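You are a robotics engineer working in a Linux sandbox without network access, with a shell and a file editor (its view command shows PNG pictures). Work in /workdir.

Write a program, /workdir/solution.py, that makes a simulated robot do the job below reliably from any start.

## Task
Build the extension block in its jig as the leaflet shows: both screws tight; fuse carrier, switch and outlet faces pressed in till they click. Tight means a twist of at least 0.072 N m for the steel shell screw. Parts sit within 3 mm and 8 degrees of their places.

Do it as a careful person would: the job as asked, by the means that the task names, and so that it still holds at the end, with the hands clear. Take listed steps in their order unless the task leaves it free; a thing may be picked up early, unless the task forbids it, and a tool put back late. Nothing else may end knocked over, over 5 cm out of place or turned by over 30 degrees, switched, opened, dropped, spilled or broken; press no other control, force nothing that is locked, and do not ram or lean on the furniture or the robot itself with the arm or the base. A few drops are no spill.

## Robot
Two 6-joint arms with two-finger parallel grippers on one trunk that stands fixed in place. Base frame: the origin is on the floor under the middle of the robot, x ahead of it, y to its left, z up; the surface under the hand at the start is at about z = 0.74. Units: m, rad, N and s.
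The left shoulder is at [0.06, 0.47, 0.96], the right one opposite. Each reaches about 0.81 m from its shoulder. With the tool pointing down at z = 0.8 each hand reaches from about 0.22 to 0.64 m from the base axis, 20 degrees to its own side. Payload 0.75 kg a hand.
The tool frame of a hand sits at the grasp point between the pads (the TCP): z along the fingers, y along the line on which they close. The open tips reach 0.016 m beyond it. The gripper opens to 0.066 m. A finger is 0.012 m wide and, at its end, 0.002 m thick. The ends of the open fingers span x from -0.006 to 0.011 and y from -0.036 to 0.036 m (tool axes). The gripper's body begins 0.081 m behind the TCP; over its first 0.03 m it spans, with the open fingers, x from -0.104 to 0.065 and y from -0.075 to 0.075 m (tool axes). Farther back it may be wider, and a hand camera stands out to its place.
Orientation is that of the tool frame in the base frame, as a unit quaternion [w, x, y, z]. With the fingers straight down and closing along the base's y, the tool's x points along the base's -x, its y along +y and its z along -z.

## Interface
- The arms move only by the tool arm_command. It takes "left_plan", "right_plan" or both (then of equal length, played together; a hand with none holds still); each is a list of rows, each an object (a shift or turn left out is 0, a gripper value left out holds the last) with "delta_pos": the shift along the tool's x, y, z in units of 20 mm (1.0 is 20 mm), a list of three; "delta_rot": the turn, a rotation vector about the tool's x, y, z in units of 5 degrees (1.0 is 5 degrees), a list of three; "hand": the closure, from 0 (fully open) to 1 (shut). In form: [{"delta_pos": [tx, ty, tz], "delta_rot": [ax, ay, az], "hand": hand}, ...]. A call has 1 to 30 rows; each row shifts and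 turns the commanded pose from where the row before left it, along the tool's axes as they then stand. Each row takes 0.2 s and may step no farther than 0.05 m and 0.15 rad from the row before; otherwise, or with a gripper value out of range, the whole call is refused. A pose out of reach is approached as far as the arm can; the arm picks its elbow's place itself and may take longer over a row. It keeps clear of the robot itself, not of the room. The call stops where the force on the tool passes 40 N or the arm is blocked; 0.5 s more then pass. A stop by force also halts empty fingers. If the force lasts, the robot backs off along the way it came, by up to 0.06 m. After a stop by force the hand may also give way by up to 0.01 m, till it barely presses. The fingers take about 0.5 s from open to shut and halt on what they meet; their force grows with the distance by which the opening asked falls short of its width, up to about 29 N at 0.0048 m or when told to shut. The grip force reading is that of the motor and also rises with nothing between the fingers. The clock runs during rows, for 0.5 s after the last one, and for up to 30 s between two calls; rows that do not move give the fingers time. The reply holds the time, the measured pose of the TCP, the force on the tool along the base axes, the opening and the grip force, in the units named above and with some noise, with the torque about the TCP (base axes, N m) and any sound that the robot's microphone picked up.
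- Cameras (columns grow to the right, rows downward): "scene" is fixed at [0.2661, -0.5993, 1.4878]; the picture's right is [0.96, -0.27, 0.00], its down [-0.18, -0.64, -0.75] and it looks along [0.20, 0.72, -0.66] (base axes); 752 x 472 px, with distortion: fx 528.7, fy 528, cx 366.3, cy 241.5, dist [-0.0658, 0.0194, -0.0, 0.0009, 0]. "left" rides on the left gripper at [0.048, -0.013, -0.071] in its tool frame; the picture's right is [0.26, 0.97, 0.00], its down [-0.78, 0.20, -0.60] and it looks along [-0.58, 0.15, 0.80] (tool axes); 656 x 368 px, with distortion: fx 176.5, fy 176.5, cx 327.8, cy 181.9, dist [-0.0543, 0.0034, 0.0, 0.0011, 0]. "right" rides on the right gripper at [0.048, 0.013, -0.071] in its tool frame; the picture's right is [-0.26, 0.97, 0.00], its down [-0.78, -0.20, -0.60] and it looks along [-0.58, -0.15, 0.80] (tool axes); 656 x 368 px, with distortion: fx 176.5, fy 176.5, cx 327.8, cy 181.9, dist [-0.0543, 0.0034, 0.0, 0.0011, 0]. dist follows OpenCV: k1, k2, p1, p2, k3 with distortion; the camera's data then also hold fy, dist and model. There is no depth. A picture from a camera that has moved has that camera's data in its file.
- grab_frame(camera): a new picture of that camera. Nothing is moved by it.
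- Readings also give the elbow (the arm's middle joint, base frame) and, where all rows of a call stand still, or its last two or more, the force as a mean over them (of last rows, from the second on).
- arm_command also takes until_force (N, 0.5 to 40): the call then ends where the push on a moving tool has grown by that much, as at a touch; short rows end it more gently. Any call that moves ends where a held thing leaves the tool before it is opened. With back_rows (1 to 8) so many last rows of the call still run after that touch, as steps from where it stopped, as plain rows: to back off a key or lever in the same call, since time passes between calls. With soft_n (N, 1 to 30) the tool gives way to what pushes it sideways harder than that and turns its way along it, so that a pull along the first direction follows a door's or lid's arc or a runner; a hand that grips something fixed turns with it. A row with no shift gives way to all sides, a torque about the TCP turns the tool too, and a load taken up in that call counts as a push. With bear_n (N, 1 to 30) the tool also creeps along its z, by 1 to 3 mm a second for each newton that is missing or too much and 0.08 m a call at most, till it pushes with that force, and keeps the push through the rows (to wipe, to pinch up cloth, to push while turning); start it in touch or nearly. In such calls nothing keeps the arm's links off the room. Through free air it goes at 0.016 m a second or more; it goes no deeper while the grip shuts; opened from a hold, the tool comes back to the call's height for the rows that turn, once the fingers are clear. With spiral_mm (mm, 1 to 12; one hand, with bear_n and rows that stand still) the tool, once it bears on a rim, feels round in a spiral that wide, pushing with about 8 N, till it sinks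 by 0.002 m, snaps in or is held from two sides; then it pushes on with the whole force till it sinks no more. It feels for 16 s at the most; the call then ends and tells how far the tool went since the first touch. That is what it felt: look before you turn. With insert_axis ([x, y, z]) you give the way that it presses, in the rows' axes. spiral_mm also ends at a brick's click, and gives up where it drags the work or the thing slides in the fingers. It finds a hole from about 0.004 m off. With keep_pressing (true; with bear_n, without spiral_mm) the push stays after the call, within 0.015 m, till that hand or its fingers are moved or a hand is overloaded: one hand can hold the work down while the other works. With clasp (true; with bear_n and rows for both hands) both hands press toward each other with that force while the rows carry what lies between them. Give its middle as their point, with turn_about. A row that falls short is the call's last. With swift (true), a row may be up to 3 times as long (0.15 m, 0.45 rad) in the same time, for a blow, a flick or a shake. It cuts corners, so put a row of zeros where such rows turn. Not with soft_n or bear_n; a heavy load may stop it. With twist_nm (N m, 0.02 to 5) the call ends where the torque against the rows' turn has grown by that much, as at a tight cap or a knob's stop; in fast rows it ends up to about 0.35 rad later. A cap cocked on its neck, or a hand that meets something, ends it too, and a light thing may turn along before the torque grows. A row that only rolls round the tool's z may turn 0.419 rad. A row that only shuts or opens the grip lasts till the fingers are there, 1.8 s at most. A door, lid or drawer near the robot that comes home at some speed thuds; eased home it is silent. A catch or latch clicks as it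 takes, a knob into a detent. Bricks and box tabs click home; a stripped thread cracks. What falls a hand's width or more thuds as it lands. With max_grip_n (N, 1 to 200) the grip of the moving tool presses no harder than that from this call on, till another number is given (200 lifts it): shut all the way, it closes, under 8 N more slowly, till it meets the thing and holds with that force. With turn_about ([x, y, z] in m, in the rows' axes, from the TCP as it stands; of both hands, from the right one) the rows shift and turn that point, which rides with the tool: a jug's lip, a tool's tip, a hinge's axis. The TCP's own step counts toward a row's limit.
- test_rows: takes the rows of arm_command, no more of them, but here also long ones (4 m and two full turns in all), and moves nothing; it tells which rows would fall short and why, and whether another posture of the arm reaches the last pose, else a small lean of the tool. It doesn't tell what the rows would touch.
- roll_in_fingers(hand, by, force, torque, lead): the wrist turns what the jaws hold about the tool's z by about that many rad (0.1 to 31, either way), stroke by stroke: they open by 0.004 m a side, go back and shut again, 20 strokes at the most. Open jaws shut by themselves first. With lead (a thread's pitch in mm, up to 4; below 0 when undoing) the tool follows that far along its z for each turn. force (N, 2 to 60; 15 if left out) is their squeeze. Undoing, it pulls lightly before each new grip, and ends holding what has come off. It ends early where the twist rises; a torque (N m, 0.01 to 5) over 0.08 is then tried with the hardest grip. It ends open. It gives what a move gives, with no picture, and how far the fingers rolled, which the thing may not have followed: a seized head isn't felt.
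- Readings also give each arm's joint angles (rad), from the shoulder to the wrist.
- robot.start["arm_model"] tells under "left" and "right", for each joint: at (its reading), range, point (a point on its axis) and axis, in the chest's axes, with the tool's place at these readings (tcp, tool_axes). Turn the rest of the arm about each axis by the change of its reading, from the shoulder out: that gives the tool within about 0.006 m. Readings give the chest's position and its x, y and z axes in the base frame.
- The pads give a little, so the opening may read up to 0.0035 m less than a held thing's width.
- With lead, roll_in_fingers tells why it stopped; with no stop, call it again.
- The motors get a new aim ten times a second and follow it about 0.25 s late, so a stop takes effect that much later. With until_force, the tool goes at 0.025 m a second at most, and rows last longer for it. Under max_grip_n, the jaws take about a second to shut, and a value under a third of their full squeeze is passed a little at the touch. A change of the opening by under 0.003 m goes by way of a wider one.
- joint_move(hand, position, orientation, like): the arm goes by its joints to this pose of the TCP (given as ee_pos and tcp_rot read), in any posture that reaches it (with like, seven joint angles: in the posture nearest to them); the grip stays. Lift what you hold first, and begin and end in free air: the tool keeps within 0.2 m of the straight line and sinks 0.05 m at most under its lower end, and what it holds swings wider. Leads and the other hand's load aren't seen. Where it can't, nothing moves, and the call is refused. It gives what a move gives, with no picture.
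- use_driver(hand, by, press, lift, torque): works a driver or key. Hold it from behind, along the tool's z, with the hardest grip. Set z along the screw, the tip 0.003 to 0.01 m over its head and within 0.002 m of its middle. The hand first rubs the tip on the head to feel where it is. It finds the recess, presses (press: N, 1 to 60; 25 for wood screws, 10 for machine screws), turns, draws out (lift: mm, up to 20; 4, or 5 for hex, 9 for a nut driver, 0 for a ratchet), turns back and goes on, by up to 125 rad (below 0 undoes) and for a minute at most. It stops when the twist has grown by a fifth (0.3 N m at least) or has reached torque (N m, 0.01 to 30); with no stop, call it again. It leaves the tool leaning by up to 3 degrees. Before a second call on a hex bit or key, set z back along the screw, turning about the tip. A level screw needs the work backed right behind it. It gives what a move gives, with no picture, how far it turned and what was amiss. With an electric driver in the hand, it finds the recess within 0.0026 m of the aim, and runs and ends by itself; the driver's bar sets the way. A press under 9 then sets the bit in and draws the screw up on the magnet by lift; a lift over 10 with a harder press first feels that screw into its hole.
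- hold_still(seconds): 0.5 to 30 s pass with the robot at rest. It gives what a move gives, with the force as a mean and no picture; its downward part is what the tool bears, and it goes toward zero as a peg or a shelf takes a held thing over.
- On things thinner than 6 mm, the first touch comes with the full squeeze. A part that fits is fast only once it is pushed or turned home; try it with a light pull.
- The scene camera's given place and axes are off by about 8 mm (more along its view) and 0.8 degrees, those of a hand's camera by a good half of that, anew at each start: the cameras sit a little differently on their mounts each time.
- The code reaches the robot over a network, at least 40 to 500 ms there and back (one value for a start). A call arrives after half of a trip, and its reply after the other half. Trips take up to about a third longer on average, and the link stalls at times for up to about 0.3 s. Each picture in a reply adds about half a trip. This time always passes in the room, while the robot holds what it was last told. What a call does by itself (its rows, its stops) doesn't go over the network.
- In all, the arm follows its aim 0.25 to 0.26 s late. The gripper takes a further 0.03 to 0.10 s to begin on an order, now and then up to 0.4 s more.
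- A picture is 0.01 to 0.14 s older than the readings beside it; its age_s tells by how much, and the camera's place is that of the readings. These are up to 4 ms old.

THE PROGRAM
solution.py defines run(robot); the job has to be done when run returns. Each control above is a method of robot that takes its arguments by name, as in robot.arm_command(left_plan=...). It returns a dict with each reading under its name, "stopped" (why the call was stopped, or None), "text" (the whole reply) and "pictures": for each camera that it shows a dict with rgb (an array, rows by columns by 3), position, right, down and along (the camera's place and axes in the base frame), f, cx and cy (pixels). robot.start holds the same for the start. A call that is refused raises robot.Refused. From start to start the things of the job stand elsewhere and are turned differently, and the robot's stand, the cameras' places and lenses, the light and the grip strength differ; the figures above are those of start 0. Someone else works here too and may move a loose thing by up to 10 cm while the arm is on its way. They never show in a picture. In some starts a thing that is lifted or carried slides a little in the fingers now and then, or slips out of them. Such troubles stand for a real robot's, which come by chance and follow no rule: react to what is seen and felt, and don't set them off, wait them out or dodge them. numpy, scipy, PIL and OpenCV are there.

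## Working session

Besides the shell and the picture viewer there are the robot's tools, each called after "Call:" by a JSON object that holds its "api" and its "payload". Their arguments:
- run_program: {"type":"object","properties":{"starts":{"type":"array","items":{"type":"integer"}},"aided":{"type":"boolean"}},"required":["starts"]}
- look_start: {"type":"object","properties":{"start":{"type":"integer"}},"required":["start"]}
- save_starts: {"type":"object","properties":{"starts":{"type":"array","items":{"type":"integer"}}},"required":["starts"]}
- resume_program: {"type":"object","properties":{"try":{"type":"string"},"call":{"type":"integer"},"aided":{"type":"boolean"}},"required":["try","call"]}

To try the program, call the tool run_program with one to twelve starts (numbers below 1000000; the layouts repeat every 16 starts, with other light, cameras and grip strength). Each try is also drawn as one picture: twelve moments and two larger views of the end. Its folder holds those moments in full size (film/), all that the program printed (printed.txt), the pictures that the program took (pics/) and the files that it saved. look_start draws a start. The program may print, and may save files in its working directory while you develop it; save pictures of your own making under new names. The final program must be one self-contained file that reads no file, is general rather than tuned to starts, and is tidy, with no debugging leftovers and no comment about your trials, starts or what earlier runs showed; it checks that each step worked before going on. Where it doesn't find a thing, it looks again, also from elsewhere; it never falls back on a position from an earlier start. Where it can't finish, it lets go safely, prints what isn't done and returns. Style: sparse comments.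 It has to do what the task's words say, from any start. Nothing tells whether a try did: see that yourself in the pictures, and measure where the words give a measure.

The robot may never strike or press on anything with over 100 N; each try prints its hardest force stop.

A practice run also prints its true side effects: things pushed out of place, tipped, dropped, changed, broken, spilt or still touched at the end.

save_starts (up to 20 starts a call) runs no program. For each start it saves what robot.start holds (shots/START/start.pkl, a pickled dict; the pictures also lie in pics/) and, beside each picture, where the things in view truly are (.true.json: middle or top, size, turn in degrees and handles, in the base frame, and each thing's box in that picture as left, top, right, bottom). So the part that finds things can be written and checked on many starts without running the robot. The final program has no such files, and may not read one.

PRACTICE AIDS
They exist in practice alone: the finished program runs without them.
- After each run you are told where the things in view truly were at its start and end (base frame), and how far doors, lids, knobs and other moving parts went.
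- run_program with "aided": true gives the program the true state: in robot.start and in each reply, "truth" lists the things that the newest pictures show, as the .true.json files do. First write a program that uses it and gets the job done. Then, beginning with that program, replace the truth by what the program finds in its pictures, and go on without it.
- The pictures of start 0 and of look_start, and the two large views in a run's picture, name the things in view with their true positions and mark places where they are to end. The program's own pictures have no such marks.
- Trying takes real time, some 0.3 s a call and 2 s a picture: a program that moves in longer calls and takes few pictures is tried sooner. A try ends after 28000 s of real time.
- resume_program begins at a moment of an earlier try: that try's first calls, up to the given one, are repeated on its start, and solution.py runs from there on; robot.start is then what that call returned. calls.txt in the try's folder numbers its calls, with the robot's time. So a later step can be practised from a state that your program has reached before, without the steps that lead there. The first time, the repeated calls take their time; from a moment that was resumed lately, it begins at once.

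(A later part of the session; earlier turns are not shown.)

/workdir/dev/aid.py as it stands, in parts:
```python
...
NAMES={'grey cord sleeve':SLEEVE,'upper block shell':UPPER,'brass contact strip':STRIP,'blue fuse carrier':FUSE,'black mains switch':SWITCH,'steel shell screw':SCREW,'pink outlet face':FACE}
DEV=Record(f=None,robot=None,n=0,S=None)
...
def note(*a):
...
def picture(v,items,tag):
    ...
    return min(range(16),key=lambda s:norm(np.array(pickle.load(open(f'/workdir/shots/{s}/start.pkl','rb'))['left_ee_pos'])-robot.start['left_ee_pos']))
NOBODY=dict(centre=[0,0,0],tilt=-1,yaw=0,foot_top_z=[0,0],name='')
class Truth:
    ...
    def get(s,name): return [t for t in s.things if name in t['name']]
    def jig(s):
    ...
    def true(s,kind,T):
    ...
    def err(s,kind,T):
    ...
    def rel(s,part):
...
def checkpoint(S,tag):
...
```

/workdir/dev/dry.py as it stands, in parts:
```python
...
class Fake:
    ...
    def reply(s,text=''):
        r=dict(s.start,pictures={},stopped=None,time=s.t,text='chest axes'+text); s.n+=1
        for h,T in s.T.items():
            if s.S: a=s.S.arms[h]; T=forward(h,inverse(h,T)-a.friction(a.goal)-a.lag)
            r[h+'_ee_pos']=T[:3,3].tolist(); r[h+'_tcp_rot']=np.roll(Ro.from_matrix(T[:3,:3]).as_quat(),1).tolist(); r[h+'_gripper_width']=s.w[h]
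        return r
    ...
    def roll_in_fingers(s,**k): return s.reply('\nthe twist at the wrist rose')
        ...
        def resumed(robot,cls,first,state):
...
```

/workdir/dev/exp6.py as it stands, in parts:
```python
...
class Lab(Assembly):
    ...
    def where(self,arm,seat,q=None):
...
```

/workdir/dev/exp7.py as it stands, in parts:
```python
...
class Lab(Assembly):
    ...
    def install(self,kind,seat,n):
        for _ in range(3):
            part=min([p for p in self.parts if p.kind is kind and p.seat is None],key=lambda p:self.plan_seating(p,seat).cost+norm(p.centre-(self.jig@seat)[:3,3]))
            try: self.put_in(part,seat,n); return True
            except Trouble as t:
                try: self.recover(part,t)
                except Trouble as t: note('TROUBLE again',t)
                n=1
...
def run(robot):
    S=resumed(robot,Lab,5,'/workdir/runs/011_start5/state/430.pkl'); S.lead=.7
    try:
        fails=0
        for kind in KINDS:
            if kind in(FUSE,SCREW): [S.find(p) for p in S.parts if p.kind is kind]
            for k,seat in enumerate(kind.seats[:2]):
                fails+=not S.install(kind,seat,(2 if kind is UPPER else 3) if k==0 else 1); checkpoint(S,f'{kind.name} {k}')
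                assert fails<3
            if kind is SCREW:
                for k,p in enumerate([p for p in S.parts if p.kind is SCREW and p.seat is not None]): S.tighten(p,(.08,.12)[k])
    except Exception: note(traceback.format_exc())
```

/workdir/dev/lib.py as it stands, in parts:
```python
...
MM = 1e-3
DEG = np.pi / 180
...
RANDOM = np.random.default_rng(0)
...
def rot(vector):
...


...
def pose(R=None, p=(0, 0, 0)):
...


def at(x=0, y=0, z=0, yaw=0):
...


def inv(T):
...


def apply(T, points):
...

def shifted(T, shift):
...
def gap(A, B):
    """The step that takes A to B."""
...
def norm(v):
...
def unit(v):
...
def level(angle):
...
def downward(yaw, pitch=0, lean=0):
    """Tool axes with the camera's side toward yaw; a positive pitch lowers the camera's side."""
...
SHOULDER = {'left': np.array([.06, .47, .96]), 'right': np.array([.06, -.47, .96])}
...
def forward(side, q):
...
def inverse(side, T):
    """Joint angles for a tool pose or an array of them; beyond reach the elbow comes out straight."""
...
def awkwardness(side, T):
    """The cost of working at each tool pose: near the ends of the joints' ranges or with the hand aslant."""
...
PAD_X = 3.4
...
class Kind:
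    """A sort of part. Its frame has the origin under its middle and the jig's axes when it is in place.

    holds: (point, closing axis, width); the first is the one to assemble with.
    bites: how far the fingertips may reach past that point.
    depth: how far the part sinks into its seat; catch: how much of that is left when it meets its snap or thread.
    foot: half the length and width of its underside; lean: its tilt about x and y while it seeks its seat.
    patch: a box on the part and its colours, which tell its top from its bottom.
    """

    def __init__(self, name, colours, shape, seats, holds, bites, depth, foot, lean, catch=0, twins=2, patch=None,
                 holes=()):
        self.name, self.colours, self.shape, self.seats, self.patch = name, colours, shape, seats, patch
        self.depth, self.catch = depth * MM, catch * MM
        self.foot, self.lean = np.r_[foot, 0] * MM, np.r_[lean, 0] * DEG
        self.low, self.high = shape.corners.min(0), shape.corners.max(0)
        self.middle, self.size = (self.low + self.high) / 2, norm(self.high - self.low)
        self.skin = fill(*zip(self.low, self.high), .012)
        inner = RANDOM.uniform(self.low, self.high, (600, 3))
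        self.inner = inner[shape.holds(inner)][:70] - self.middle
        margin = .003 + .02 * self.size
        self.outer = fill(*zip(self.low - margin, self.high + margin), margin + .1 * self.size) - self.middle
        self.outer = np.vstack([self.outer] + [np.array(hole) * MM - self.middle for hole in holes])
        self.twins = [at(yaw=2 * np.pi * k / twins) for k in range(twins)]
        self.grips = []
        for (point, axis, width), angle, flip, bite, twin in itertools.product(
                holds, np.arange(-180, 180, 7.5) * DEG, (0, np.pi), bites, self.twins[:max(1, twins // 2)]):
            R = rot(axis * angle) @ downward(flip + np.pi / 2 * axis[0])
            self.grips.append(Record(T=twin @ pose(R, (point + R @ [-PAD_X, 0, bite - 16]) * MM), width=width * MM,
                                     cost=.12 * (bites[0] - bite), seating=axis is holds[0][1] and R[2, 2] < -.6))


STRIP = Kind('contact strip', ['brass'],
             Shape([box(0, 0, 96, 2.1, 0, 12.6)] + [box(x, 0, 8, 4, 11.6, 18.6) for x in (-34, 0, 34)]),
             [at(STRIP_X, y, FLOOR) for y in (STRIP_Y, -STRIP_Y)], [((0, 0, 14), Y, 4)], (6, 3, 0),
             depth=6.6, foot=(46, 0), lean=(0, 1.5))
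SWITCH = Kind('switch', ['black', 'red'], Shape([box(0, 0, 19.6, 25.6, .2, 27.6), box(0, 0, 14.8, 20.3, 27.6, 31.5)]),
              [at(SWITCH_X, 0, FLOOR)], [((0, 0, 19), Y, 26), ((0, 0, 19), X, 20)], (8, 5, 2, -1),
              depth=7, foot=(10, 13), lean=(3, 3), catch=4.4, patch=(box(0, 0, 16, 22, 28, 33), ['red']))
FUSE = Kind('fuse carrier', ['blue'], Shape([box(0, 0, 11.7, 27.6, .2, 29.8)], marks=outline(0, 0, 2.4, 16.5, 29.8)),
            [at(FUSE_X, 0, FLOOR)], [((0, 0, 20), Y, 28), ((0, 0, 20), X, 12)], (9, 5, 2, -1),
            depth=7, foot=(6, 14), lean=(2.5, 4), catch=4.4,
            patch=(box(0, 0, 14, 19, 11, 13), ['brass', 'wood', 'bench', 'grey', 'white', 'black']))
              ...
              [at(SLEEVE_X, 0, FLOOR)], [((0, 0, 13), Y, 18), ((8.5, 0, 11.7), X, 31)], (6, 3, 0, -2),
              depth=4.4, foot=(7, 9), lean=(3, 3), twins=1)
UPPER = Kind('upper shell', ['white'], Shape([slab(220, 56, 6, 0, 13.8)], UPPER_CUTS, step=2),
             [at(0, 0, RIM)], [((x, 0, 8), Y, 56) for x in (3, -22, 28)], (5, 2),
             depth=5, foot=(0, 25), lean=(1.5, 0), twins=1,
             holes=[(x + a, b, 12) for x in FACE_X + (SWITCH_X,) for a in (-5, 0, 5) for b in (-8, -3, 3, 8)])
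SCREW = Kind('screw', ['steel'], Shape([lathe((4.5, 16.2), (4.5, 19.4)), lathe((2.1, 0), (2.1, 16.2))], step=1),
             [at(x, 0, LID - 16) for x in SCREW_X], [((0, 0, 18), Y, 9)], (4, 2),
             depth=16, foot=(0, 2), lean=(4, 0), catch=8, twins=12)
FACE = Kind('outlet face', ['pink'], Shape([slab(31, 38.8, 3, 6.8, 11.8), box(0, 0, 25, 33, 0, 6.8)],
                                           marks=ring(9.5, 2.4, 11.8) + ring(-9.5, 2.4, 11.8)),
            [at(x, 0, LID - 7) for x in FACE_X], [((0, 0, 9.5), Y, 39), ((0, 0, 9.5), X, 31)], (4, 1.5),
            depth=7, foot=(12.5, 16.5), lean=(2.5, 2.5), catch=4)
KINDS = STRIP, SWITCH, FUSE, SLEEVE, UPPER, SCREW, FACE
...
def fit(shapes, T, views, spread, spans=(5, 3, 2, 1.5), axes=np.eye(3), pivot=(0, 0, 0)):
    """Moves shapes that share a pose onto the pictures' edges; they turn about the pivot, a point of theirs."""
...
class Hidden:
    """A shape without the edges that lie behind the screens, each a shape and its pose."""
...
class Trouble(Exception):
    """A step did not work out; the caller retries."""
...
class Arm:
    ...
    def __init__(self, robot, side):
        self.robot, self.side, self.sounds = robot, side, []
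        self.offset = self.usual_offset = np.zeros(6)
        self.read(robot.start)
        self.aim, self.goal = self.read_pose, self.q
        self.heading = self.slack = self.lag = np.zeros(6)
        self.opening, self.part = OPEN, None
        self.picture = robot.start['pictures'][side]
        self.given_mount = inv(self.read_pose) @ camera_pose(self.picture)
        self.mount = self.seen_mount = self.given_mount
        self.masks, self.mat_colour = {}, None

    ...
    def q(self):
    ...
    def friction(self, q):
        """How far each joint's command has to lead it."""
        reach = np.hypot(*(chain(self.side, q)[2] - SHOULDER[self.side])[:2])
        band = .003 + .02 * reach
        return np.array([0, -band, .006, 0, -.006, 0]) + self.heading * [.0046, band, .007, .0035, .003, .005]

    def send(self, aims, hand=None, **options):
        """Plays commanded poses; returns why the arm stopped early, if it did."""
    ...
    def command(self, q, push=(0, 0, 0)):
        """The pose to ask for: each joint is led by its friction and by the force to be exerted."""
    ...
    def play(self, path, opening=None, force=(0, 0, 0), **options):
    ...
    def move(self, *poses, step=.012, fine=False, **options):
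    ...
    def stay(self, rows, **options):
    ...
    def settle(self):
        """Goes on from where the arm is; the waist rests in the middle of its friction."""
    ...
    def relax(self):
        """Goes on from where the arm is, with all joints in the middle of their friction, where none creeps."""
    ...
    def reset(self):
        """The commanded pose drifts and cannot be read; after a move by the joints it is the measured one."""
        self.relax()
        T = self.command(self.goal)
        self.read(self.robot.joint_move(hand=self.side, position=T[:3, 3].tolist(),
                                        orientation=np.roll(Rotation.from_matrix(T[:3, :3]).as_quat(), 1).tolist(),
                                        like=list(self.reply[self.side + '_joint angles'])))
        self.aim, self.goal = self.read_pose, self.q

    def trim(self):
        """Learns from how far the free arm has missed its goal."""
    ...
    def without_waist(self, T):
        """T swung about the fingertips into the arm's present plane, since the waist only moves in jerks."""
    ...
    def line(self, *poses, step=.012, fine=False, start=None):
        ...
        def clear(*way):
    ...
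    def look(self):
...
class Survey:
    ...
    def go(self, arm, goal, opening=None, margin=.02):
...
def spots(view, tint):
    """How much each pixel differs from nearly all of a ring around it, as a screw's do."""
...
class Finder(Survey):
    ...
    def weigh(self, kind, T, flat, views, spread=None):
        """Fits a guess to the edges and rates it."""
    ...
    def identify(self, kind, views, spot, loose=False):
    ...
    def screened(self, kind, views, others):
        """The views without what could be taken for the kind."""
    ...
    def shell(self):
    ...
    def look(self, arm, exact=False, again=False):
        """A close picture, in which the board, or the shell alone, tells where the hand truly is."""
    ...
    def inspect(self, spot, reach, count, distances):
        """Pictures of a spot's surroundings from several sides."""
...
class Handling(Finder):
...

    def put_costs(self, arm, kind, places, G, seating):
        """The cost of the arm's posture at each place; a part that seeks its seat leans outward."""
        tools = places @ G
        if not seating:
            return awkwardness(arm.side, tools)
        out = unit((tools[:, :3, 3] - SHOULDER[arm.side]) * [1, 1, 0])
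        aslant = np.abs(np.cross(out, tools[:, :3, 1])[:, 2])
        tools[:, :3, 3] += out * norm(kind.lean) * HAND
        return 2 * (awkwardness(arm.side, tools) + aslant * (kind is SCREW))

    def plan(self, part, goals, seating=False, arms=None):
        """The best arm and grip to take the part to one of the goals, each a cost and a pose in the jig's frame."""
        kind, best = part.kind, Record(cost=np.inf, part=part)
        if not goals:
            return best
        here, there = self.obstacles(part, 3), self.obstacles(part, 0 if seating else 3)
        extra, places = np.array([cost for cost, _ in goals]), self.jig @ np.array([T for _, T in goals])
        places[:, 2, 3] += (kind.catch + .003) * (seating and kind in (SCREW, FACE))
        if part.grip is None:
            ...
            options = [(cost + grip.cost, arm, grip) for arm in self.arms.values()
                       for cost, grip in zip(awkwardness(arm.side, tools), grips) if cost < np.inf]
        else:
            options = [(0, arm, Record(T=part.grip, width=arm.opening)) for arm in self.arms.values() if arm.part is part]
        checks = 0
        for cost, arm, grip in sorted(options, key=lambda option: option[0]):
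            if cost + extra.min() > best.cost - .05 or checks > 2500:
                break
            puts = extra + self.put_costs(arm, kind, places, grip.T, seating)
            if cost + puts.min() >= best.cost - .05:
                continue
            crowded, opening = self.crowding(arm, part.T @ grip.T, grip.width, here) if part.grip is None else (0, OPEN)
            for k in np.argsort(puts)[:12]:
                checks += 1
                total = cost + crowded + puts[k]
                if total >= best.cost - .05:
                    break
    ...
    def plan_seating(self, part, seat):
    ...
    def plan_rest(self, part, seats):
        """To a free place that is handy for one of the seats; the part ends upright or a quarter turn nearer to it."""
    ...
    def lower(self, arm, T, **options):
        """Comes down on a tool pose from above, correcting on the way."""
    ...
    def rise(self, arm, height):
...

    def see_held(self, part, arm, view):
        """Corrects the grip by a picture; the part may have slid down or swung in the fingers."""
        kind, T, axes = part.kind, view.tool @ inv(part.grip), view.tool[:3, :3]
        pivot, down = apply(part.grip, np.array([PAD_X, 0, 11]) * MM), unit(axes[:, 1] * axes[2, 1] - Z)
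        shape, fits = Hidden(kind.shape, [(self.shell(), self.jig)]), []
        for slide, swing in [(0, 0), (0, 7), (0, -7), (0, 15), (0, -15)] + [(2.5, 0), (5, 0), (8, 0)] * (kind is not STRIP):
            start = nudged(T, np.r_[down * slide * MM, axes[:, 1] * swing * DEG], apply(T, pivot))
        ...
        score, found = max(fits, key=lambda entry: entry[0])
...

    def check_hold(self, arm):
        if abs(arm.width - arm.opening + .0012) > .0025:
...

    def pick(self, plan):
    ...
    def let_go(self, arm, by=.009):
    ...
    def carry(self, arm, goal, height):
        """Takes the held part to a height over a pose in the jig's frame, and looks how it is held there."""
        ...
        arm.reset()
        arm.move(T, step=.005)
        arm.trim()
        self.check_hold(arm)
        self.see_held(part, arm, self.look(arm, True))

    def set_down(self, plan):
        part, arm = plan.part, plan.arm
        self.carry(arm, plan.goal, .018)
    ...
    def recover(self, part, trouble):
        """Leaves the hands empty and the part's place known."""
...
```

View /workdir/v/a.png

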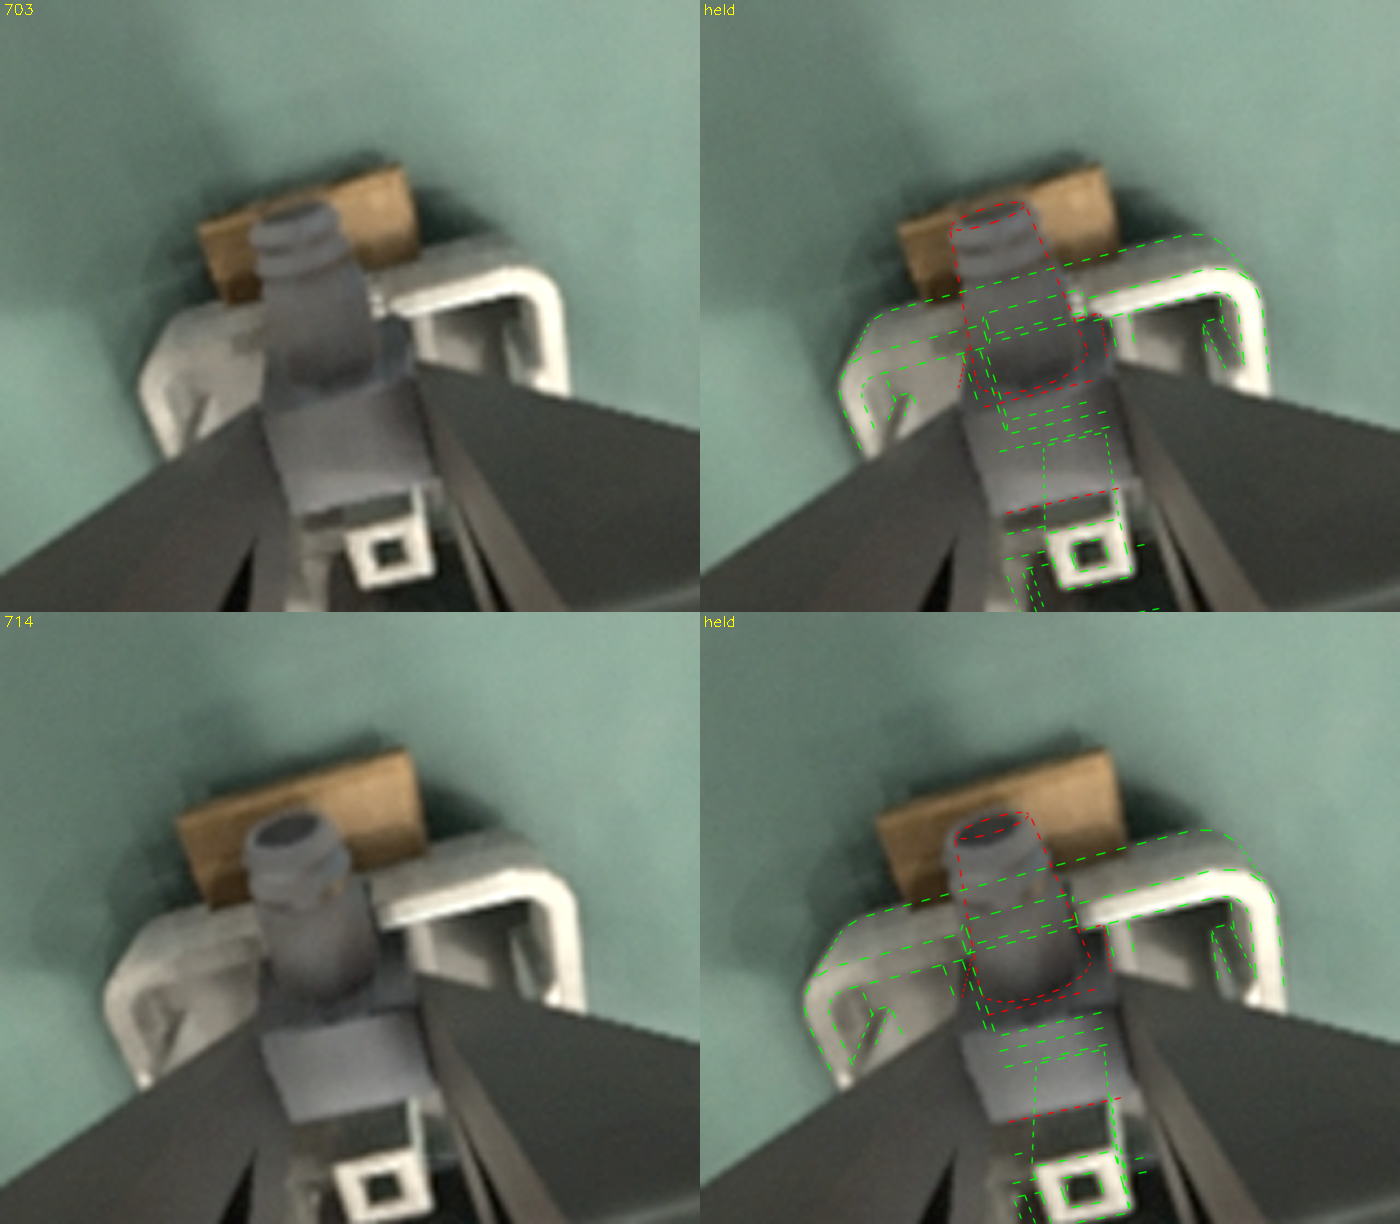

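```bash
cd /workdir; grep -h "screw\|face\|upper" runs/010_start*/log.txt | grep "TRIAL\|done\|press\|roll" | cut -c1-150; grep -h -A12 "TRIAL outlet face peck.*OK" runs/010_start*/log.txt | grep -v "held\|again" | cut -c1-140 | head -20; grep -n "def ok\|OK" dev/exp4.py | cut -c1-260
```

```text
[432 888s c64] TRIAL upper shell peck [0. 0.] no pre [ 1.6 -1.5  7.2 -1.7 -3.   3. ] end [ 2.3  0.   7.1  7.8 -5.7 -2.7] 5s
[440 900s c65] TRIAL upper shell corner [0. 0.] no pre [-1.9 -1.6 -2.7  5.5  0.4 -8.8] end [ 4.8 -1.3  7.   9.8 -7.8 -3.6] 10s
[452 933s c65] TRIAL upper shell scrub [0. 0.] no pre [ 3.  -2.4  7.4 -1.6 -3.  -5.6] end [  3.5   1.5   7.2   8.6 -12.6  -2.5] 31s
[457 940s c65] TRIAL upper shell peck [0. 0.] no pre [ 2.8 -2.7  8.  -1.4 -7.1 -5.9] end [ 4.7 -0.8  8.1 -0.1 -8.5 -6. ] 6s
[464 951s c65] TRIAL upper shell corner [0. 0.] no pre [-1.5 -2.3 -1.5  1.1  5.  -3.6] end [ 4.6 -0.4  8.1  7.9 -7.6 -2.8] 9s
[476 983s c66] TRIAL upper shell scrub [0. 0.] no pre [ 2.7 -2.3  7.8 -2.1 -1.2 -4.8] end [  5.6   0.9   8.5   9.2 -23.4   3.6] 31s
[481 990s c66] TRIAL upper shell peck [0. 0.] OK pre [ 1.2 -5.7  2.9 -3.7  2.3 -6.9] end [ 3.6 -3.2  2.2 -5.2 -2.4 -6.2] 6s
[489 1000s c66] done upper shell true [ 0. -2. 58.] yaw 5 tilt 101 z [0.761, 0.858]
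[533 1119s c110] TRIAL screw peck [0. 0.] no pre [ 2.6  0.9 19.2  5.9 -7.1  6. ] end [  3.3   1.5  18.5   9.3 -12.9  -6.4] 6s
[541 1130s c110] TRIAL screw corner [0. 0.] no pre [ 0.3 -0.8  2.   0.2 -2.  -1.6] end [  5.    4.4  19.9  20.3 -20.7  -0.2] 10s
[553 1163s c111] TRIAL screw scrub [0. 0.] no pre [ 3.2 -0.7 20.7  4.7 -8.1 -6.6] end [ 4.  -0.2 18.3  1.6 -8.   0.4] 32s
[558 1170s c111] TRIAL screw peck [0. 0.] no pre [ 1.4 -4.5 16.9 -7.1  3.4 -7.6] end [ 3.6 -1.5 16.4  2.7  2.1 -5.3] 6s
[565 1182s c111] TRIAL screw corner [0. 0.] no pre [-4.6 -0.8 -1.6  6.7  7.5 -4.2] end [  6.3   0.8  15.6   9.9 -16.5 -13.5] 10s
[570 1189s c111] TRIAL screw scrub [0. 0.] OK pre [ 3.2 -0.8 18.1 -1.4 -2.4 -5.4] end [ 2.  -1.2 13.1 -1.3  0.6 -4.7] 6s
[590 1452s c112] done screw true [  34. -143.   10.] yaw 164 tilt 0 z [0.752, 0.772]
[639 1599s c151] TRIAL screw peck [0. 0.] OK pre [  0.8  -2.9  16.3 -11.1  -2.5   6.5] end [-0.8  2.8 10.1 11.6  0.4  2.6] 6s
[659 1642s c151] done screw true [-544. -101.    3.] yaw -13 tilt 81 z [0.748, 0.762]
[704 1738s c161] TRIAL outlet face peck [0. 0.] OK pre [ 0.5 -0.8  7.5  2.8 -5.  -4. ] end [-1.6 -0.6 -1.  -1.4  5.  -0.7] 6s
[716 1753s c161] done outlet face true [-470. -193.    6.] yaw -180 tilt 0 z [0.752, 0.764]
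[760 1841s c171] TRIAL outlet face peck [0. 0.] OK pre [-2.8 -1.8  6.  -8.1 11.4  0.2] end [-0.6 -1.1 -1.5 -2.  -2.4  1.8] 6s
[772 1856s c172] done outlet face true [-505. -195.    6.] yaw -180 tilt 0 z [0.752, 0.764]
[469 1020s c72] TRIAL upper shell peck [0. 0.] OK pre [ -2.   -3.7   0.2 -12.7   7.1  -0.8] end [-0.9 -1.7 -0.5 -5.6  5.7 -1.7] 5s
[477 1029s c72] done upper shell true [ 1.  0. 23.] yaw 0 tilt 0 z [0.768, 0.782]
[521 1155s c120] TRIAL screw peck [0. 0.] OK pre [-0.6 -0.4 16.1 -0.2 -0.3  2.3] end [ 1.   0.3 10.6 -0.6 -6.1 -0.8] 6s
[541 1196s c121] done screw true [-142.  -70.   10.] yaw 0 tilt 0 z [0.752, 0.772]
[588 1333s c157] TRIAL screw peck [0. 0.] OK pre [ 1.1 -1.4 18.1 -0.  -2.9 -0.6] end [ 0.1  0.3  9.3  5.7  3.  -2.2] 6s
[607 1369s c158] done screw true [ -14. -105.    3.] yaw 226 tilt 81 z [0.748, 0.762]
[653 1469s c171] TRIAL outlet face peck [0. 0.] no pre [-0.9 -1.4  5.9 -4.9  7.  -1.8] end [-0.7  0.   4.6  2.   5.6 -3.9] 5s
[661 1482s c171] TRIAL outlet face corner [0. 0.] OK pre [ 0.2  0.3  0.  -2.7 -3.1 -1.6] end [ 0.4  0.1  3.6  1.9 -3.9 -1.2] 10s
[673 1496s c172] done outlet face true [-73.   1.  31.] yaw -1 tilt 0 z [0.777, 0.789]
[717 1591s c184] TRIAL outlet face peck [0. 0.] no pre [-0.6  0.2  8.5 -1.3  0.7  5. ] end [  2.    1.7   7.2  -0.1 -12.2   0.7] 5s
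[725 1603s c184] TRIAL outlet face corner [0. 0.] no pre [-0.5  1.1  0.5 -0.9  6.1  2.5] end [  5.5   5.8  11.4  21.5 -17.3   0.6] 10s
[737 1637s c184] TRIAL outlet face scrub [0. 0.] no pre [ 1.9  2.3 11.3  8.8 -9.7 -0.1] end [  2.8   3.9  11.1  10.6 -12.6   6. ] 32s
[742 1645s c185] TRIAL outlet face peck [0. 0.] no pre [  1.8   3.   15.4   8.  -11.1  -0.7] end [  4.5   4.3  15.1  18.7 -23.4   1.1] 7s
[749 1656s c185] TRIAL outlet face corner [0. 0.] no pre [-1.1 -0.1  0.9  1.6 -0.4  2. ] end [  6.    4.1  14.9  15.7 -18.5  -3.6] 10s
[761 1690s c185] TRIAL outlet face scrub [0. 0.] no pre [  2.4   0.4  15.3   3.3 -10.7  -6.1] end [  7.8   1.1  11.1  11.  -20.   -2. ] 33s
[766 1698s c186] TRIAL outlet face peck [0. 0.] no pre [ 2.6 -1.1 12.   6.1 -4.5 -8.5] end [ 2.5 -0.6 11.5  4.2 -9.  -7.4] 7s
[773 1710s c186] TRIAL outlet face corner [0. 0.] no pre [-1.1  0.1  0.9  2.9 12.1 -4.6] end [  3.2   1.5  11.5  12.1 -10.9 -13.4] 10s
[785 1743s c186] TRIAL outlet face scrub [0. 0.] no pre [ 1.9  0.9 11.8  3.4 -3.3  1.3] end [  2.6   1.2  11.5   6.5 -15.   -5.8] 32s
[704 1738s c161] TRIAL outlet face peck [0. 0.] OK pre [ 0.5 -0.8  7.5  2.8 -5.  -4. ] end [-1.6 -0.6 -1.  -1.4  5.  -0.7] 6s
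[705 1738s c161] in shell 0.13 117 [-0.8  0.1  0.1  0.1 -0.  -0.1] part in seat [-1.3 -2.5 -1.4  0.5 -2.  -2.8]
[705 1738s c161] true [-476. -199.   27.] yaw -180 tilt 1 z [0.773, 0.785]
[707 1741s c161]   press 3 [-2.1 -0.  -3.8 -1.3  8.4  3.5] [2.3, -2.0, 2.8]
[708 1742s c161]   press 6 [ -4.   -1.7 -10.7  -9.8  16.9   3.9] [1.2, 1.0, 3.6]
[709 1743s c161]   press 10 [ -7.   -4.9 -18.6 -24.   31.    2.8] [0.2, 1.0, 1.9]
[710 1745s c161]   press 15 [ -8.5  -6.5 -21.5 -31.1  35.2   5.8] [1.0, -1.2, 8.0]
[711 1746s c161]   press 20 [ -8.3  -6.5 -22.1 -31.   32.3   4.6] [4.6, -4.3, 12.7]
[712 1747s c161]   press 25 [ -8.8  -6.6 -22.8 -31.   35.2   6. ] [-3.4, 2.7, 18.6]
[716 1753s c161] done outlet face true [-470. -193.    6.] yaw -180 tilt 0 z [0.752, 0.764]
[716 1753s c162] plan outlet face 5.01
[716 1753s c165]   rest 5.01
--
[760 1841s c171] TRIAL outlet face peck [0. 0.] OK pre [-2.8 -1.8  6.  -8.1 11.4  0.2] end [-0.6 -1.1 -1.5 -2.  -2.4  1.8] 6s
[761 1841s c171] in shell 0.19 117 [-0.5  0.6  0.   0.1 -0.1  0.6] part in seat [-0.5 -3.  -1.2 -5.3 -8.  -1.2]
[761 1841s c171] true [-511. -199.   27.] yaw -180 tilt 0 z [0.773, 0.785]
[763 1844s c171]   press 3 [-1.1  0.2 -3.4  5.1  3.2  3.7] [2.9, -2.4, 2.9]
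[764 1846s c171]   press 6 [ -3.6  -2.3 -10.5  -7.7  15.8   2.4] [0.7, -0.1, 2.8]
[765 1847s c171]   press 10 [ -6.   -4.7 -18.2 -16.2  27.1   1.5] [2.1, -0.8, 2.4]
[766 1848s c171]   press 15 [ -7.4  -6.3 -21.9 -23.4  34.2   2.9] [-9.7, 10.0, 6.5]
61:        note('TRIAL',part.kind.name,name,np.round(off,1),'OK' if ok else 'no','pre',self.pre.round(1),'end',w.round(1),f'{DEV.robot.now-t:.0f}s'); return ok
```

```bash
cd /workdir; cp -r src src_old_014; python3 - <<'EOF'
import re
def sub(path, old, new):
    s=open(path).read(); assert s.count(old)==1,(path,old,s.count(old)); open(path,'w').write(s.replace(old,new))
A='src/40_arm.py'
sub(A,"return np.array([0, -band, .006, 0, -.006, 0]) + self.heading * [.0046, band, .007, .0035, .003, .005]",
      "return np.array([0, .005 - band, -.0065, 0, 0, 0]) + self.heading * [.0046, band, .0065, .0035, .003, .006]")
sub(A,"""        self.heading = self.slack = self.lag = np.zeros(6)

    def jog(self, step, heading, rows=1):
        self.heading, self.slack, start, self.goal = heading, np.zeros(6), self.goal, self.goal + step
        return self.send([self.command(start + step * k / rows) for k in range(1, rows + 1)])
""","""        self.heading = self.slack = np.zeros(6)
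""")
sub(A,"""        self.relax()
        T = self.command(self.goal)
""","""        self.relax()
        self.lag = np.zeros(6)
        T = self.T @ inv(forward(self.side, self.q)) @ self.read_pose
""".replace("self.T @ inv(forward(self.side, self.q)) @ self.read_pose","self.read_pose"))
P='src/15_parts.py'
sub(P,"    foot: half the length and width of its underside; lean: its tilt about x and y while it seeks its seat.\n","    aside: a place next to its seat where it stands on the rim.\n")
sub(P,"depth, foot, lean, catch=0, twins=2, patch=None,\n                 holes=()):","depth, aside, catch=0, twins=2, patch=None, holes=()):")
sub(P,"""        self.depth, self.catch = depth * MM, catch * MM
        self.foot, self.lean = np.r_[foot, 0] * MM, np.r_[lean, 0] * DEG
""","""        self.depth, self.catch, self.aside = depth * MM, catch * MM, np.r_[aside, 0, 0] * MM
""")
for a,b in (("foot=(46, 0), lean=(0, 1.5)","aside=(0, 2.3)"),("foot=(10, 13), lean=(3, 3)","aside=(1.6, 2)"),("foot=(6, 14), lean=(2.5, 4)","aside=(1.6, 2)"),
            ("foot=(7, 9), lean=(3, 3)","aside=(-2.6, 0)"),("foot=(0, 25), lean=(1.5, 0)","aside=(0, 1.8)"),("foot=(0, 2), lean=(4, 0)","aside=(0, 2.5)"),("foot=(12.5, 16.5), lean=(2.5, 2.5)","aside=(1.2, 2)")):
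    sub(P,a,b)
H='src/60_handling.py'
s=open(H).read()
a=s.index("    def put_costs"); b=s.index("    def plan(self")
s=s[:a]+s[b:]
s=s.replace("puts = extra + self.put_costs(arm, kind, places, grip.T, seating)","puts = extra + awkwardness(arm.side, places @ grip.T) * (1 + seating)")
a=s.index("    def see_held"); b=s.index("    def check_hold")
s=s[:a]+'''    def see_held(self, arm, view, starts, spread):
        """Corrects the grip by a picture; each start is a handicap and a shift of the held part."""
        part, fits = arm.part, []
        kind, T = part.kind, view.tool @ inv(part.grip)
        shape, pivot = Hidden(kind.shape, [(self.shell(), self.jig)]), apply(part.grip, np.array([PAD_X, 0, 11]) * MM)
        for handicap, shift in starts:
            found = fit([shape], shifted(T, shift), [view], spread, (3, 2, 1.5), view.tool[:3, :3], pivot)
            fits.append((found.score - handicap, found.T))
        found = max(fits, key=lambda entry: entry[0])[1]
        note('  held', kind.name, np.round([f[0] for f in fits], 2), (gap(inv(view.tool) @ T @ pose(p=pivot), inv(view.tool) @ found @ pose(p=pivot)) * 1e3).round(1), 'tilt', np.arccos(min(found[2, 2], 1)) / DEG, DEV.robot.true(kind, found)['tilt'])  #D
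        picture(view, [(kind.shape, found)], 'held')  #D
        part.T, part.grip = found, inv(found) @ view.tool

'''+s[b:]
s=s.replace("""        arm.move(T, step=.005)
        arm.trim()
        self.check_hold(arm)
        self.see_held(part, arm, self.look(arm, True))
""","""        arm.move(T, step=.005)
        self.check_hold(arm)
        view = self.look(arm, True)
        down = unit(view.tool[:3, 1] * view.tool[2, 1] - Z)
        slides = [(0, 0 * Z)] + [(.03 + 4 * slide, down * slide) for slide in (.0025, .005, .008) if part.kind is not STRIP]
        self.see_held(arm, view, slides, (.6, .25, .6, .3, .4, .3))
""")
open(H,'w').write(s)
EOF
cat > src/80_assembly.py <<'EOF'
# ---------------------------------------------------------------- putting the parts in

UP = np.array([0, 0, 1, 0])
RUN_UP = np.array([0, 0, .005, .008, 0, .015])
TOUCH = .0035


class Fitting:
    """A held part at its seat. A place is x, y, z and yaw of its foot, from the middle of the seat's rim."""

    def __init__(self, arm, home):
        self.arm, self.part, self.kind = arm, arm.part, arm.part.kind
        self.rim = shifted(home, Z * self.kind.depth)
        self.miss, self.tried = np.zeros(4), []
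        above = self.rim @ at(z=12) @ self.part.grip
        for _ in range(3):
            if abs(inverse(arm.side, above)[0] - arm.q[0]) > .0025:
                arm.settle()
                arm.move(above, step=.002)
        arm.settle()
        self.sides = np.sign(self.joints(-UP * TOUCH) - self.joints(UP * .005))

    def place(self, read=None):
        T = forward(self.arm.side, inverse(self.arm.side, self.arm.read_pose if read is None else read) + self.arm.offset)
        return gap(np.eye(4), inv(self.rim) @ T @ inv(self.part.grip))[[0, 1, 2, 5]]

    def tool(self, place):
        place = place - self.miss
        return self.rim @ pose(rot(Z * place[3]), place[:3]) @ self.part.grip

    def joints(self, place):
        return inverse(self.arm.side, self.arm.without_waist(self.tool(place)))

    def peck(self, place, learn=(.7, .7, 0, .7)):
        """Lifts the part and lets it down again, each joint coming from the same side, so that the miss repeats."""
        arm = self.arm
        top = shifted(forward(arm.side, arm.goal), Z * (.005 + max(-self.place()[2], 0)))
        down = [self.joints(place + UP * height) for height in np.linspace(.009, 0, 5)]
        if arm.play(arm.line(top, step=.0051, fine=True) + [down[0] - self.sides * RUN_UP] * 2 + down):
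            raise Trouble(f'the {self.kind.name} ran into something')
        landed = self.place()
        self.miss += np.clip(landed - place, [-.004] * 3 + [-.03], [.004] * 3 + [.03]) * learn
        note('   peck', f4(place), '->', f4(landed), 'miss', f4(self.miss), self.arm.q[0] * 1e3, tz(self))  #D
        return landed

    def land(self, height):
        """Finds the rim by setting the part down next to its seat, deeper each time."""
        last = 1
        for depth in np.arange(height, -.009, -.002):
            z = self.peck(self.kind.aside + UP * depth)[2]
            if z > max(last - .0008, depth + .0015):
                return
            last = z
        raise Trouble(f'the {self.kind.name} found no rim')

    def seek(self, pecks, doubt):
        """Pecks wherever the seat is likeliest, given the misses so far; a peck slides a little outward on the rim."""
        out = (level(self.arm.q[0]) @ self.rim[:3, :3])[:2]
        reach = np.array([out / .55, out[::-1] * [-1, 1] / .32]).T / MM
        seats = (RANDOM.standard_t(5, (700, 2)) * doubt @ (inv(self.rim) @ self.arm.T)[:2, :2].T)
        cover = lambda spots: np.exp(-.5 * norm((seats - spots[..., None, :]) @ reach) ** 2)
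        covers, odds = cover(seats), np.ones(len(seats))
        for read in self.tried:
            odds *= 1 - .5 * cover(self.place(read)[:2] - out * .0005)
        for k in range(pecks):
            spot = seats[np.argmax(covers @ odds)] + out * .0005
            landed = self.peck(np.r_[spot, -TOUCH, RANDOM.normal() * .002 * (k > 1)])
            if landed[2] > .0015:
                break
            if landed[2] < -.0012 and self.sink():
                return True
            odds *= 1 - .85 * cover(landed[:2] - out * .0005)
            self.tried.append(self.arm.read_pose)

    def sink(self):
        """Lets a part that has found its seat slide down, shaking it where it hangs."""
        way = self.kind.depth - self.kind.catch
        last, shakes = 0, [(0, 0), (1.3, 0), (-1.3, 0), (0, 1.3), (0, -1.3), (2.5, 0), (-2.5, 0)]
        while True:
            here = self.place()
            if here[2] < -max(.75 * way, way - .0012):
                return True
            if here[2] > last - .001 and not shakes:
                return False
            shake = np.r_[shakes.pop(0) if here[2] > last - .001 else (0, 0), 0, 0] * MM
            self.arm.move(self.tool(here + shake - UP * TOUCH), step=.002, fine=True)
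            last = here[2]
            note('   sink', shake[:2] * 1e3, f4(self.place()), tz(self))  #D

    def press(self, forces):
        """Pushes harder and harder; tells whether it clicked."""
        arm = self.arm
        arm.sounds.clear()
        start = arm.T
        for force in forces:
            arm.relax()
            arm.move(shifted(start, Z * (arm.T[2, 3] - start[2, 3] - .002)), step=.001, force=-Z * force, fine=True)
            note('   press', force, f4(self.place()), tz(self), arm.sounds)  #D
            if 'snap' in arm.sounds:
                return True


class Assembly(Board):
    def fetch(self, part, seat):
        """Picks the part up for its seat; one that lies badly for that is first set down handier."""
        plan = self.plan_seating(part, seat)
        for _ in range(3):
            note('plan', part.kind.name, plan.cost)  #D
            if plan.cost < (5 if part.kind is SCREW else 2.5):
                break
            rest = self.plan_rest(part, [seat])
            if rest.cost == np.inf:
                break
            now, part.T = part.T, self.jig @ rest.goal
            after, part.T = self.plan_seating(part, seat), now
            note('  rest', rest.cost, after.cost)  #D
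            if plan.cost < after.cost + 1.5 + .3 * rest.cost + 2 * (part.kind is SCREW) and plan.cost < np.inf:
                break
            self.pick(rest)
            self.set_down(rest)
            plan = self.plan_seating(part, seat)
        self.pick(plan)
        return plan

    def see_on_rim(self, fitting):
        """The part's height is known while it stands on the rim, so that one picture gives its place."""
        arm, part = fitting.arm, fitting.part
        self.check_hold(arm)
        view = self.look(arm, True, True)
        T = view.tool @ inv(part.grip)
        drop, ray = fitting.rim[2, 3] - T[2, 3], apply(T, part.kind.middle * [1, 1, 2]) - view.T[:3, 3]
        aside = (ray / ray[2] - Z) @ view.tool[:3, 0] * view.tool[:3, 0] * [1, 1, 0] * drop
        self.see_held(arm, view, [(.01 * (1 - share), Z * drop + share * aside) for share in (0, .5, 1)], (.8, .4, .05, .3, .3, .3))
        note('  on rim', drop * 1e3, f4(fitting.place()), tz(fitting))  #D

    def put_in(self, part, seat):
        """Takes a part to its seat and lets it slide in, down to the floor or the catch."""
        plan = self.fetch(part, seat)
        arm = plan.arm
        self.carry(arm, plan.goal, part.kind.depth + .014)
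        checkpoint(self, 'carried')  #D
        fitting = Fitting(arm, self.jig @ plan.goal)
        for _ in range(2):
            fitting.peck(part.kind.aside + UP * .008, learn=.8)
        for height, pecks, doubt in (.005, 9, 1), (.002, 12, 1.4), (.002, 14, 1.8):
            fitting.land(height)
            self.see_on_rim(fitting)
            if fitting.seek(pecks, doubt * np.array([.0007, .0004])):
                return fitting
        raise Trouble(f'the {part.kind.name} does not go in')
EOF
cat > dev/exp8.py <<'EOF'
from lib import *
#AID
class Lab(Assembly):
    def by_truth(self,part,taken=()):
        t=DEV.robot.true(part.kind,part.T)
        if 0<=t['tilt']<3:
            R=rot(Z*t['yaw']*DEG); U=self.jig@inv(DEV.robot.jig())@pose(R,t['centre']-R@part.kind.middle); U[2,3]=self.jig[2,3]+t['foot_top_z'][0]-.752; part.place(U); return True
    def find(self,part,*a):
        kind=part.kind; M=self.jig@inv(DEV.robot.jig()); close=self.inspect(part.centre,30,3,(.12,.17))
        L=[apply(M,t['centre']) for t in DEV.robot.things if NAMES.get(t['name']) is kind]
        L=[c for c in L if all(norm((c-p.centre)[:2])>.008 for p in self.parts if p is not part and p.kind is kind)]
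        if not L: return super().find(part)
        spot=min(L,key=lambda c:norm(c-part.centre))
        if norm(spot-part.centre)>.03: close=self.inspect(spot,20,3,(.12,.17))
        part.T=shifted(part.T,spot-part.centre)
        if not self.by_truth(part):
            found=self.identify(kind,self.screened(kind,close,[p for p in self.parts if p is not part]),spot)
            if found: part.place(found.T); note('  find',found.worth,DEV.robot.err(kind,found.T)); [picture(v,[(kind.shape,found.T)],'find') for v in close]
    def done(self,arm,part):
        self.rise(arm,.03); v=self.look(arm,True); picture(v,[(part.kind.shape,part.T)],'done')
        f=self.weigh(part.kind,part.T,True,[v],(1,1,1,.5,.5,1)); note('DONE',part.kind.name,DEV.robot.rel(part),f.score,f.colour,(gap(part.T,f.T)*1e3).round(1),arm.sounds)
    def one(self,part,seat):
        kind=part.kind; F=self.put_in(part,seat); arm=F.arm; note('IN',kind.name,f4(F.place()),tz(F)); checkpoint(self,'in')
        F.press((4,6,8,11,14,18) if kind in(FUSE,SWITCH) else (1,3) if kind is not FACE else (3,6,9))
        snapped='snap' in arm.sounds
        if kind in(FUSE,SWITCH) and not snapped: raise Trouble('no snap')
        self.let_go(arm); where=part.T; part.T=self.jig@seat; part.seat=seat
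        if kind is SCREW: part.T=shifted(part.T,Z*(where[2,3]-part.T[2,3]))
        self.done(arm,part)
        if kind is FACE and not snapped:
            R=arm.T[:3,:3]; T=pose(R,apply(part.T,[0,0,.0118+.004])-R@[.0034,0,.016]); arm.move(shifted(T,Z*.008),step=.005,opening=0); arm.trim(); arm.move(T,step=.002,fine=True); arm.sounds.clear()
            for f in(4,7,10,14,18,22):
                arm.move(shifted(T,-Z*.004),step=.001,force=-Z*f,fine=True); note('  top',f,(gap(T,arm.T)[:3]*1e3).round(1),DEV.robot.rel(part),arm.sounds)
                if 'snap' in arm.sounds: break
            self.done(arm,part)
    def tighten(self,part,torque):
        c=apply(self.jig@part.seat,[0,0,.016]); arm=min(self.arms.values(),key=lambda a:norm(c-SHOULDER[a.side]))
        R=min([self.jig[:3,:3]@downward(a) for a in np.arange(0,360,15)*DEG],key=lambda R:abs(inverse(arm.side,pose(R,c))[5]))
        T=pose(R,c+Z*.002-R@[.0008,0,.016]); self.go(arm,inverse(arm.side,shifted(T,Z*.03)),.018,.012); arm.reset(); arm.stay(1); v=self.look(arm,True); picture(v,[(SCREW.shape,part.T)],'screw')
        top=DEV.robot.true(SCREW,part.T)['foot_top_z'][1]-.752; T=shifted(T,Z*max(0,top-.0333-.006))
        self.lower(arm,T); note('at',(gap(T,arm.T)*1e3).round(1),arm.q,DEV.robot.rel(part)); checkpoint(self,'roll')
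        arm.relax(); arm.stay(4,opening=0); note('grip',arm.width,(gap(T,arm.T)*1e3).round(1)); picture(arm.look(),[(SCREW.shape,part.T)],'screw')
        for by in (3,6,12,25,31,31,31):
            t=DEV.robot.now; r=arm.robot.roll_in_fingers(hand=arm.side,by=by,force=15,torque=torque,lead=self.lead); arm.read(r)
            note('rolled',by,f'{DEV.robot.now-t:.0f}s',(gap(T,arm.T)*1e3).round(1),arm.width,DEV.robot.rel(part)); picture(arm.look(),[(SCREW.shape,part.T)],'screw')
            if 'twist' in r['text'].split('chest axes')[-1] and DEV.robot.true(SCREW,part.T)['foot_top_z'][1]<.7865 or 'nothing' in r['text']: break
        arm.aim=arm.read_pose; arm.opening=.018; self.rise(arm,.04); arm.reset(); arm.stay(1)
        part.T=self.jig@part.seat; v=self.look(arm,True); picture(v,[(SCREW.shape,part.T)],'tight'); note('TIGHT',DEV.robot.rel(part))
    def install(self,kind,seat):
        for _ in range(2):
            part=min([p for p in self.parts if p.kind is kind and p.seat is None],key=lambda p:self.plan_seating(p,seat).cost+norm(p.centre-(self.jig@seat)[:3,3]))
            try: self.one(part,seat); return True
            except Trouble as t:
                try: self.recover(part,t)
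                except Trouble as t: note('TROUBLE again',t)
def dry_patch():
    Fitting.land=lambda s,h:s.peck(UP*h)
def run(robot):
    S=resumed(robot,Lab,5,'/workdir/runs/011_start5/state/430.pkl'); S.lead=.3
    try:
        for kind in KINDS:
            if kind in(FUSE,SCREW): [S.find(p) for p in S.parts if p.kind is kind]
            for k,seat in enumerate(kind.seats[:2]):
                assert S.install(kind,seat); checkpoint(S,f'{kind.name} {k}')
            if kind is SCREW:
                for k,p in enumerate([p for p in S.parts if p.kind is SCREW and p.seat is not None]): S.tighten(p,(.08,.12)[k])
    except Exception: note(traceback.format_exc())
EOF
cat >> dev/aid.py <<'EOF'
def f4(w): return (w*[1e3,1e3,1e3,1/DEG]).round(1).tolist()
def tz(F):
    "true foot height over the rim, centre height error, tilt, true xy from seat"
    k=F.kind; T=F.arm.T@inv(F.part.grip); t=DEV.robot.true(k,T); rim=inv(DEV.S.jig)@F.rim
    c=apply(inv(DEV.robot.jig()@rim),t['centre'])-k.middle
    return f"true z {(t['foot_top_z'][0]-.752-rim[2,3])*1e3:.0f} c {(c*1e3).round(0).astype(int).tolist()} t {t['tilt']}"
EOF
cd dev; python3 build.py exp8; timeout 400 python3 dry.py 5; grep -v look /tmp/log.txt | cut -c1-200 | tail -30
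```

```text
time 218.09999999999704 calls 134 pics 16
[96 156s c8] pick switch right cost 0.12 0.03 tilt 7.5 q [ 0.897  0.836  1.224 -0.023  1.212 -0.156]
[100 158s c8]   refit switch 1.31 0.75 0.5 [0. 0. 0. 0. 0. 0.] err [-95.  57.  -0.] tilt 0/0 yaw -120/-77.0
[104 164s c8]   at [ 2.4  3.   6.  11.8 -9.5 -0. ]
[105 166s c8]   width 25.0 [  4.7   5.9  12.   23.6 -18.9  -0. ]
[111 176s c9]   held switch [0.75 0.71 0.7  0.69] [0. 0. 0. 0. 0. 0.] tilt 0.9 0
[111 176s c9] CHECKPOINT carried
[112 178s c9]    peck [1.6, 2.0, 8.0, 0.0] -> [4.7, -0.4, 15.5, 0.0] miss [2.5, -1.9, 3.2, 0.0] 878.94 true z -10 c [-133, -53, -9] t 0
[113 180s c9]    peck [1.6, 2.0, 8.0, 0.0] -> [2.2, 1.5, 12.2, 0.0] miss [3.0, -2.3, 6.4, 0.0] 878.94 true z -10 c [-133, -53, -9] t 0
[114 182s c9]    peck [0.0, 0.0, 5.0, 0.0] -> [0.1, -0.3, 6.0, -0.0] miss [3.0, -2.5, 6.4, 0.0] 878.94 true z -10 c [-133, -53, -9] t 0
[115 182s c9]   held switch [0.74 0.74 0.75] [-2.6 -0.1  5.7  0.   0.   0. ] tilt 0.9 0
[115 182s c9]   on rim -5.95 [-1.9, -0.3, 0.0, -0.0] true z -10 c [-133, -53, -9] t 0
[116 184s c9]    peck [0.4, -0.4, -3.5, 0.0] -> [0.6, -0.4, -2.5, 0.0] miss [3.2, -2.6, 6.4, 0.0] 878.94 true z -10 c [-133, -53, -9] t 0
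[116 184s c9] IN switch [0.6, -0.4, -2.5, 0.0] true z -10 c [-133, -53, -9] t 0
[116 184s c9] CHECKPOINT in
[117 186s c9]    press 4 [0.1, -0.5, -5.7, 0.0] true z -10 c [-133, -53, -9] t 0 []
[118 187s c9]    press 6 [-1.7, 0.9, -13.2, 0.0] true z -10 c [-133, -53, -9] t 0 []
[119 188s c9]    press 8 [-3.6, 2.4, -24.8, 0.1] true z -10 c [-133, -53, -9] t 0 []
[120 189s c9]    press 11 [-6.7, 4.7, -42.5, 0.1] true z -10 c [-133, -53, -9] t 0 []
[121 191s c9]    press 14 [-10.1, 7.4, -66.3, 0.1] true z -10 c [-133, -53, -9] t 0 []
[122 194s c9]    press 18 [-15.0, 11.3, -97.8, 0.1] true z -10 c [-133, -53, -9] t 0 []
[122 194s c9] TROUBLE no snap
[128 210s c10]   held switch [0.75 0.71 0.7  0.69] [0. 0. 0. 0. 0. 0.] tilt 0.86 0
[131 214s c10] set down switch [135.  -45.   -0.2] [ 2.3  2.9  4.8 11.7 -9.3 -0. ] 0
[134 218s c10]    err [-95.  57.  -0.] tilt 0/0 yaw -120/-77.0
[134 218s c10] Traceback (most recent call last):
  File "/workdir/solution.py", line 2057, in run
    assert S.install(kind,seat); checkpoint(S,f'{kind.name} {k}')
           ~~~~~~~~~^^^^^^^^^^^
AssertionError
```

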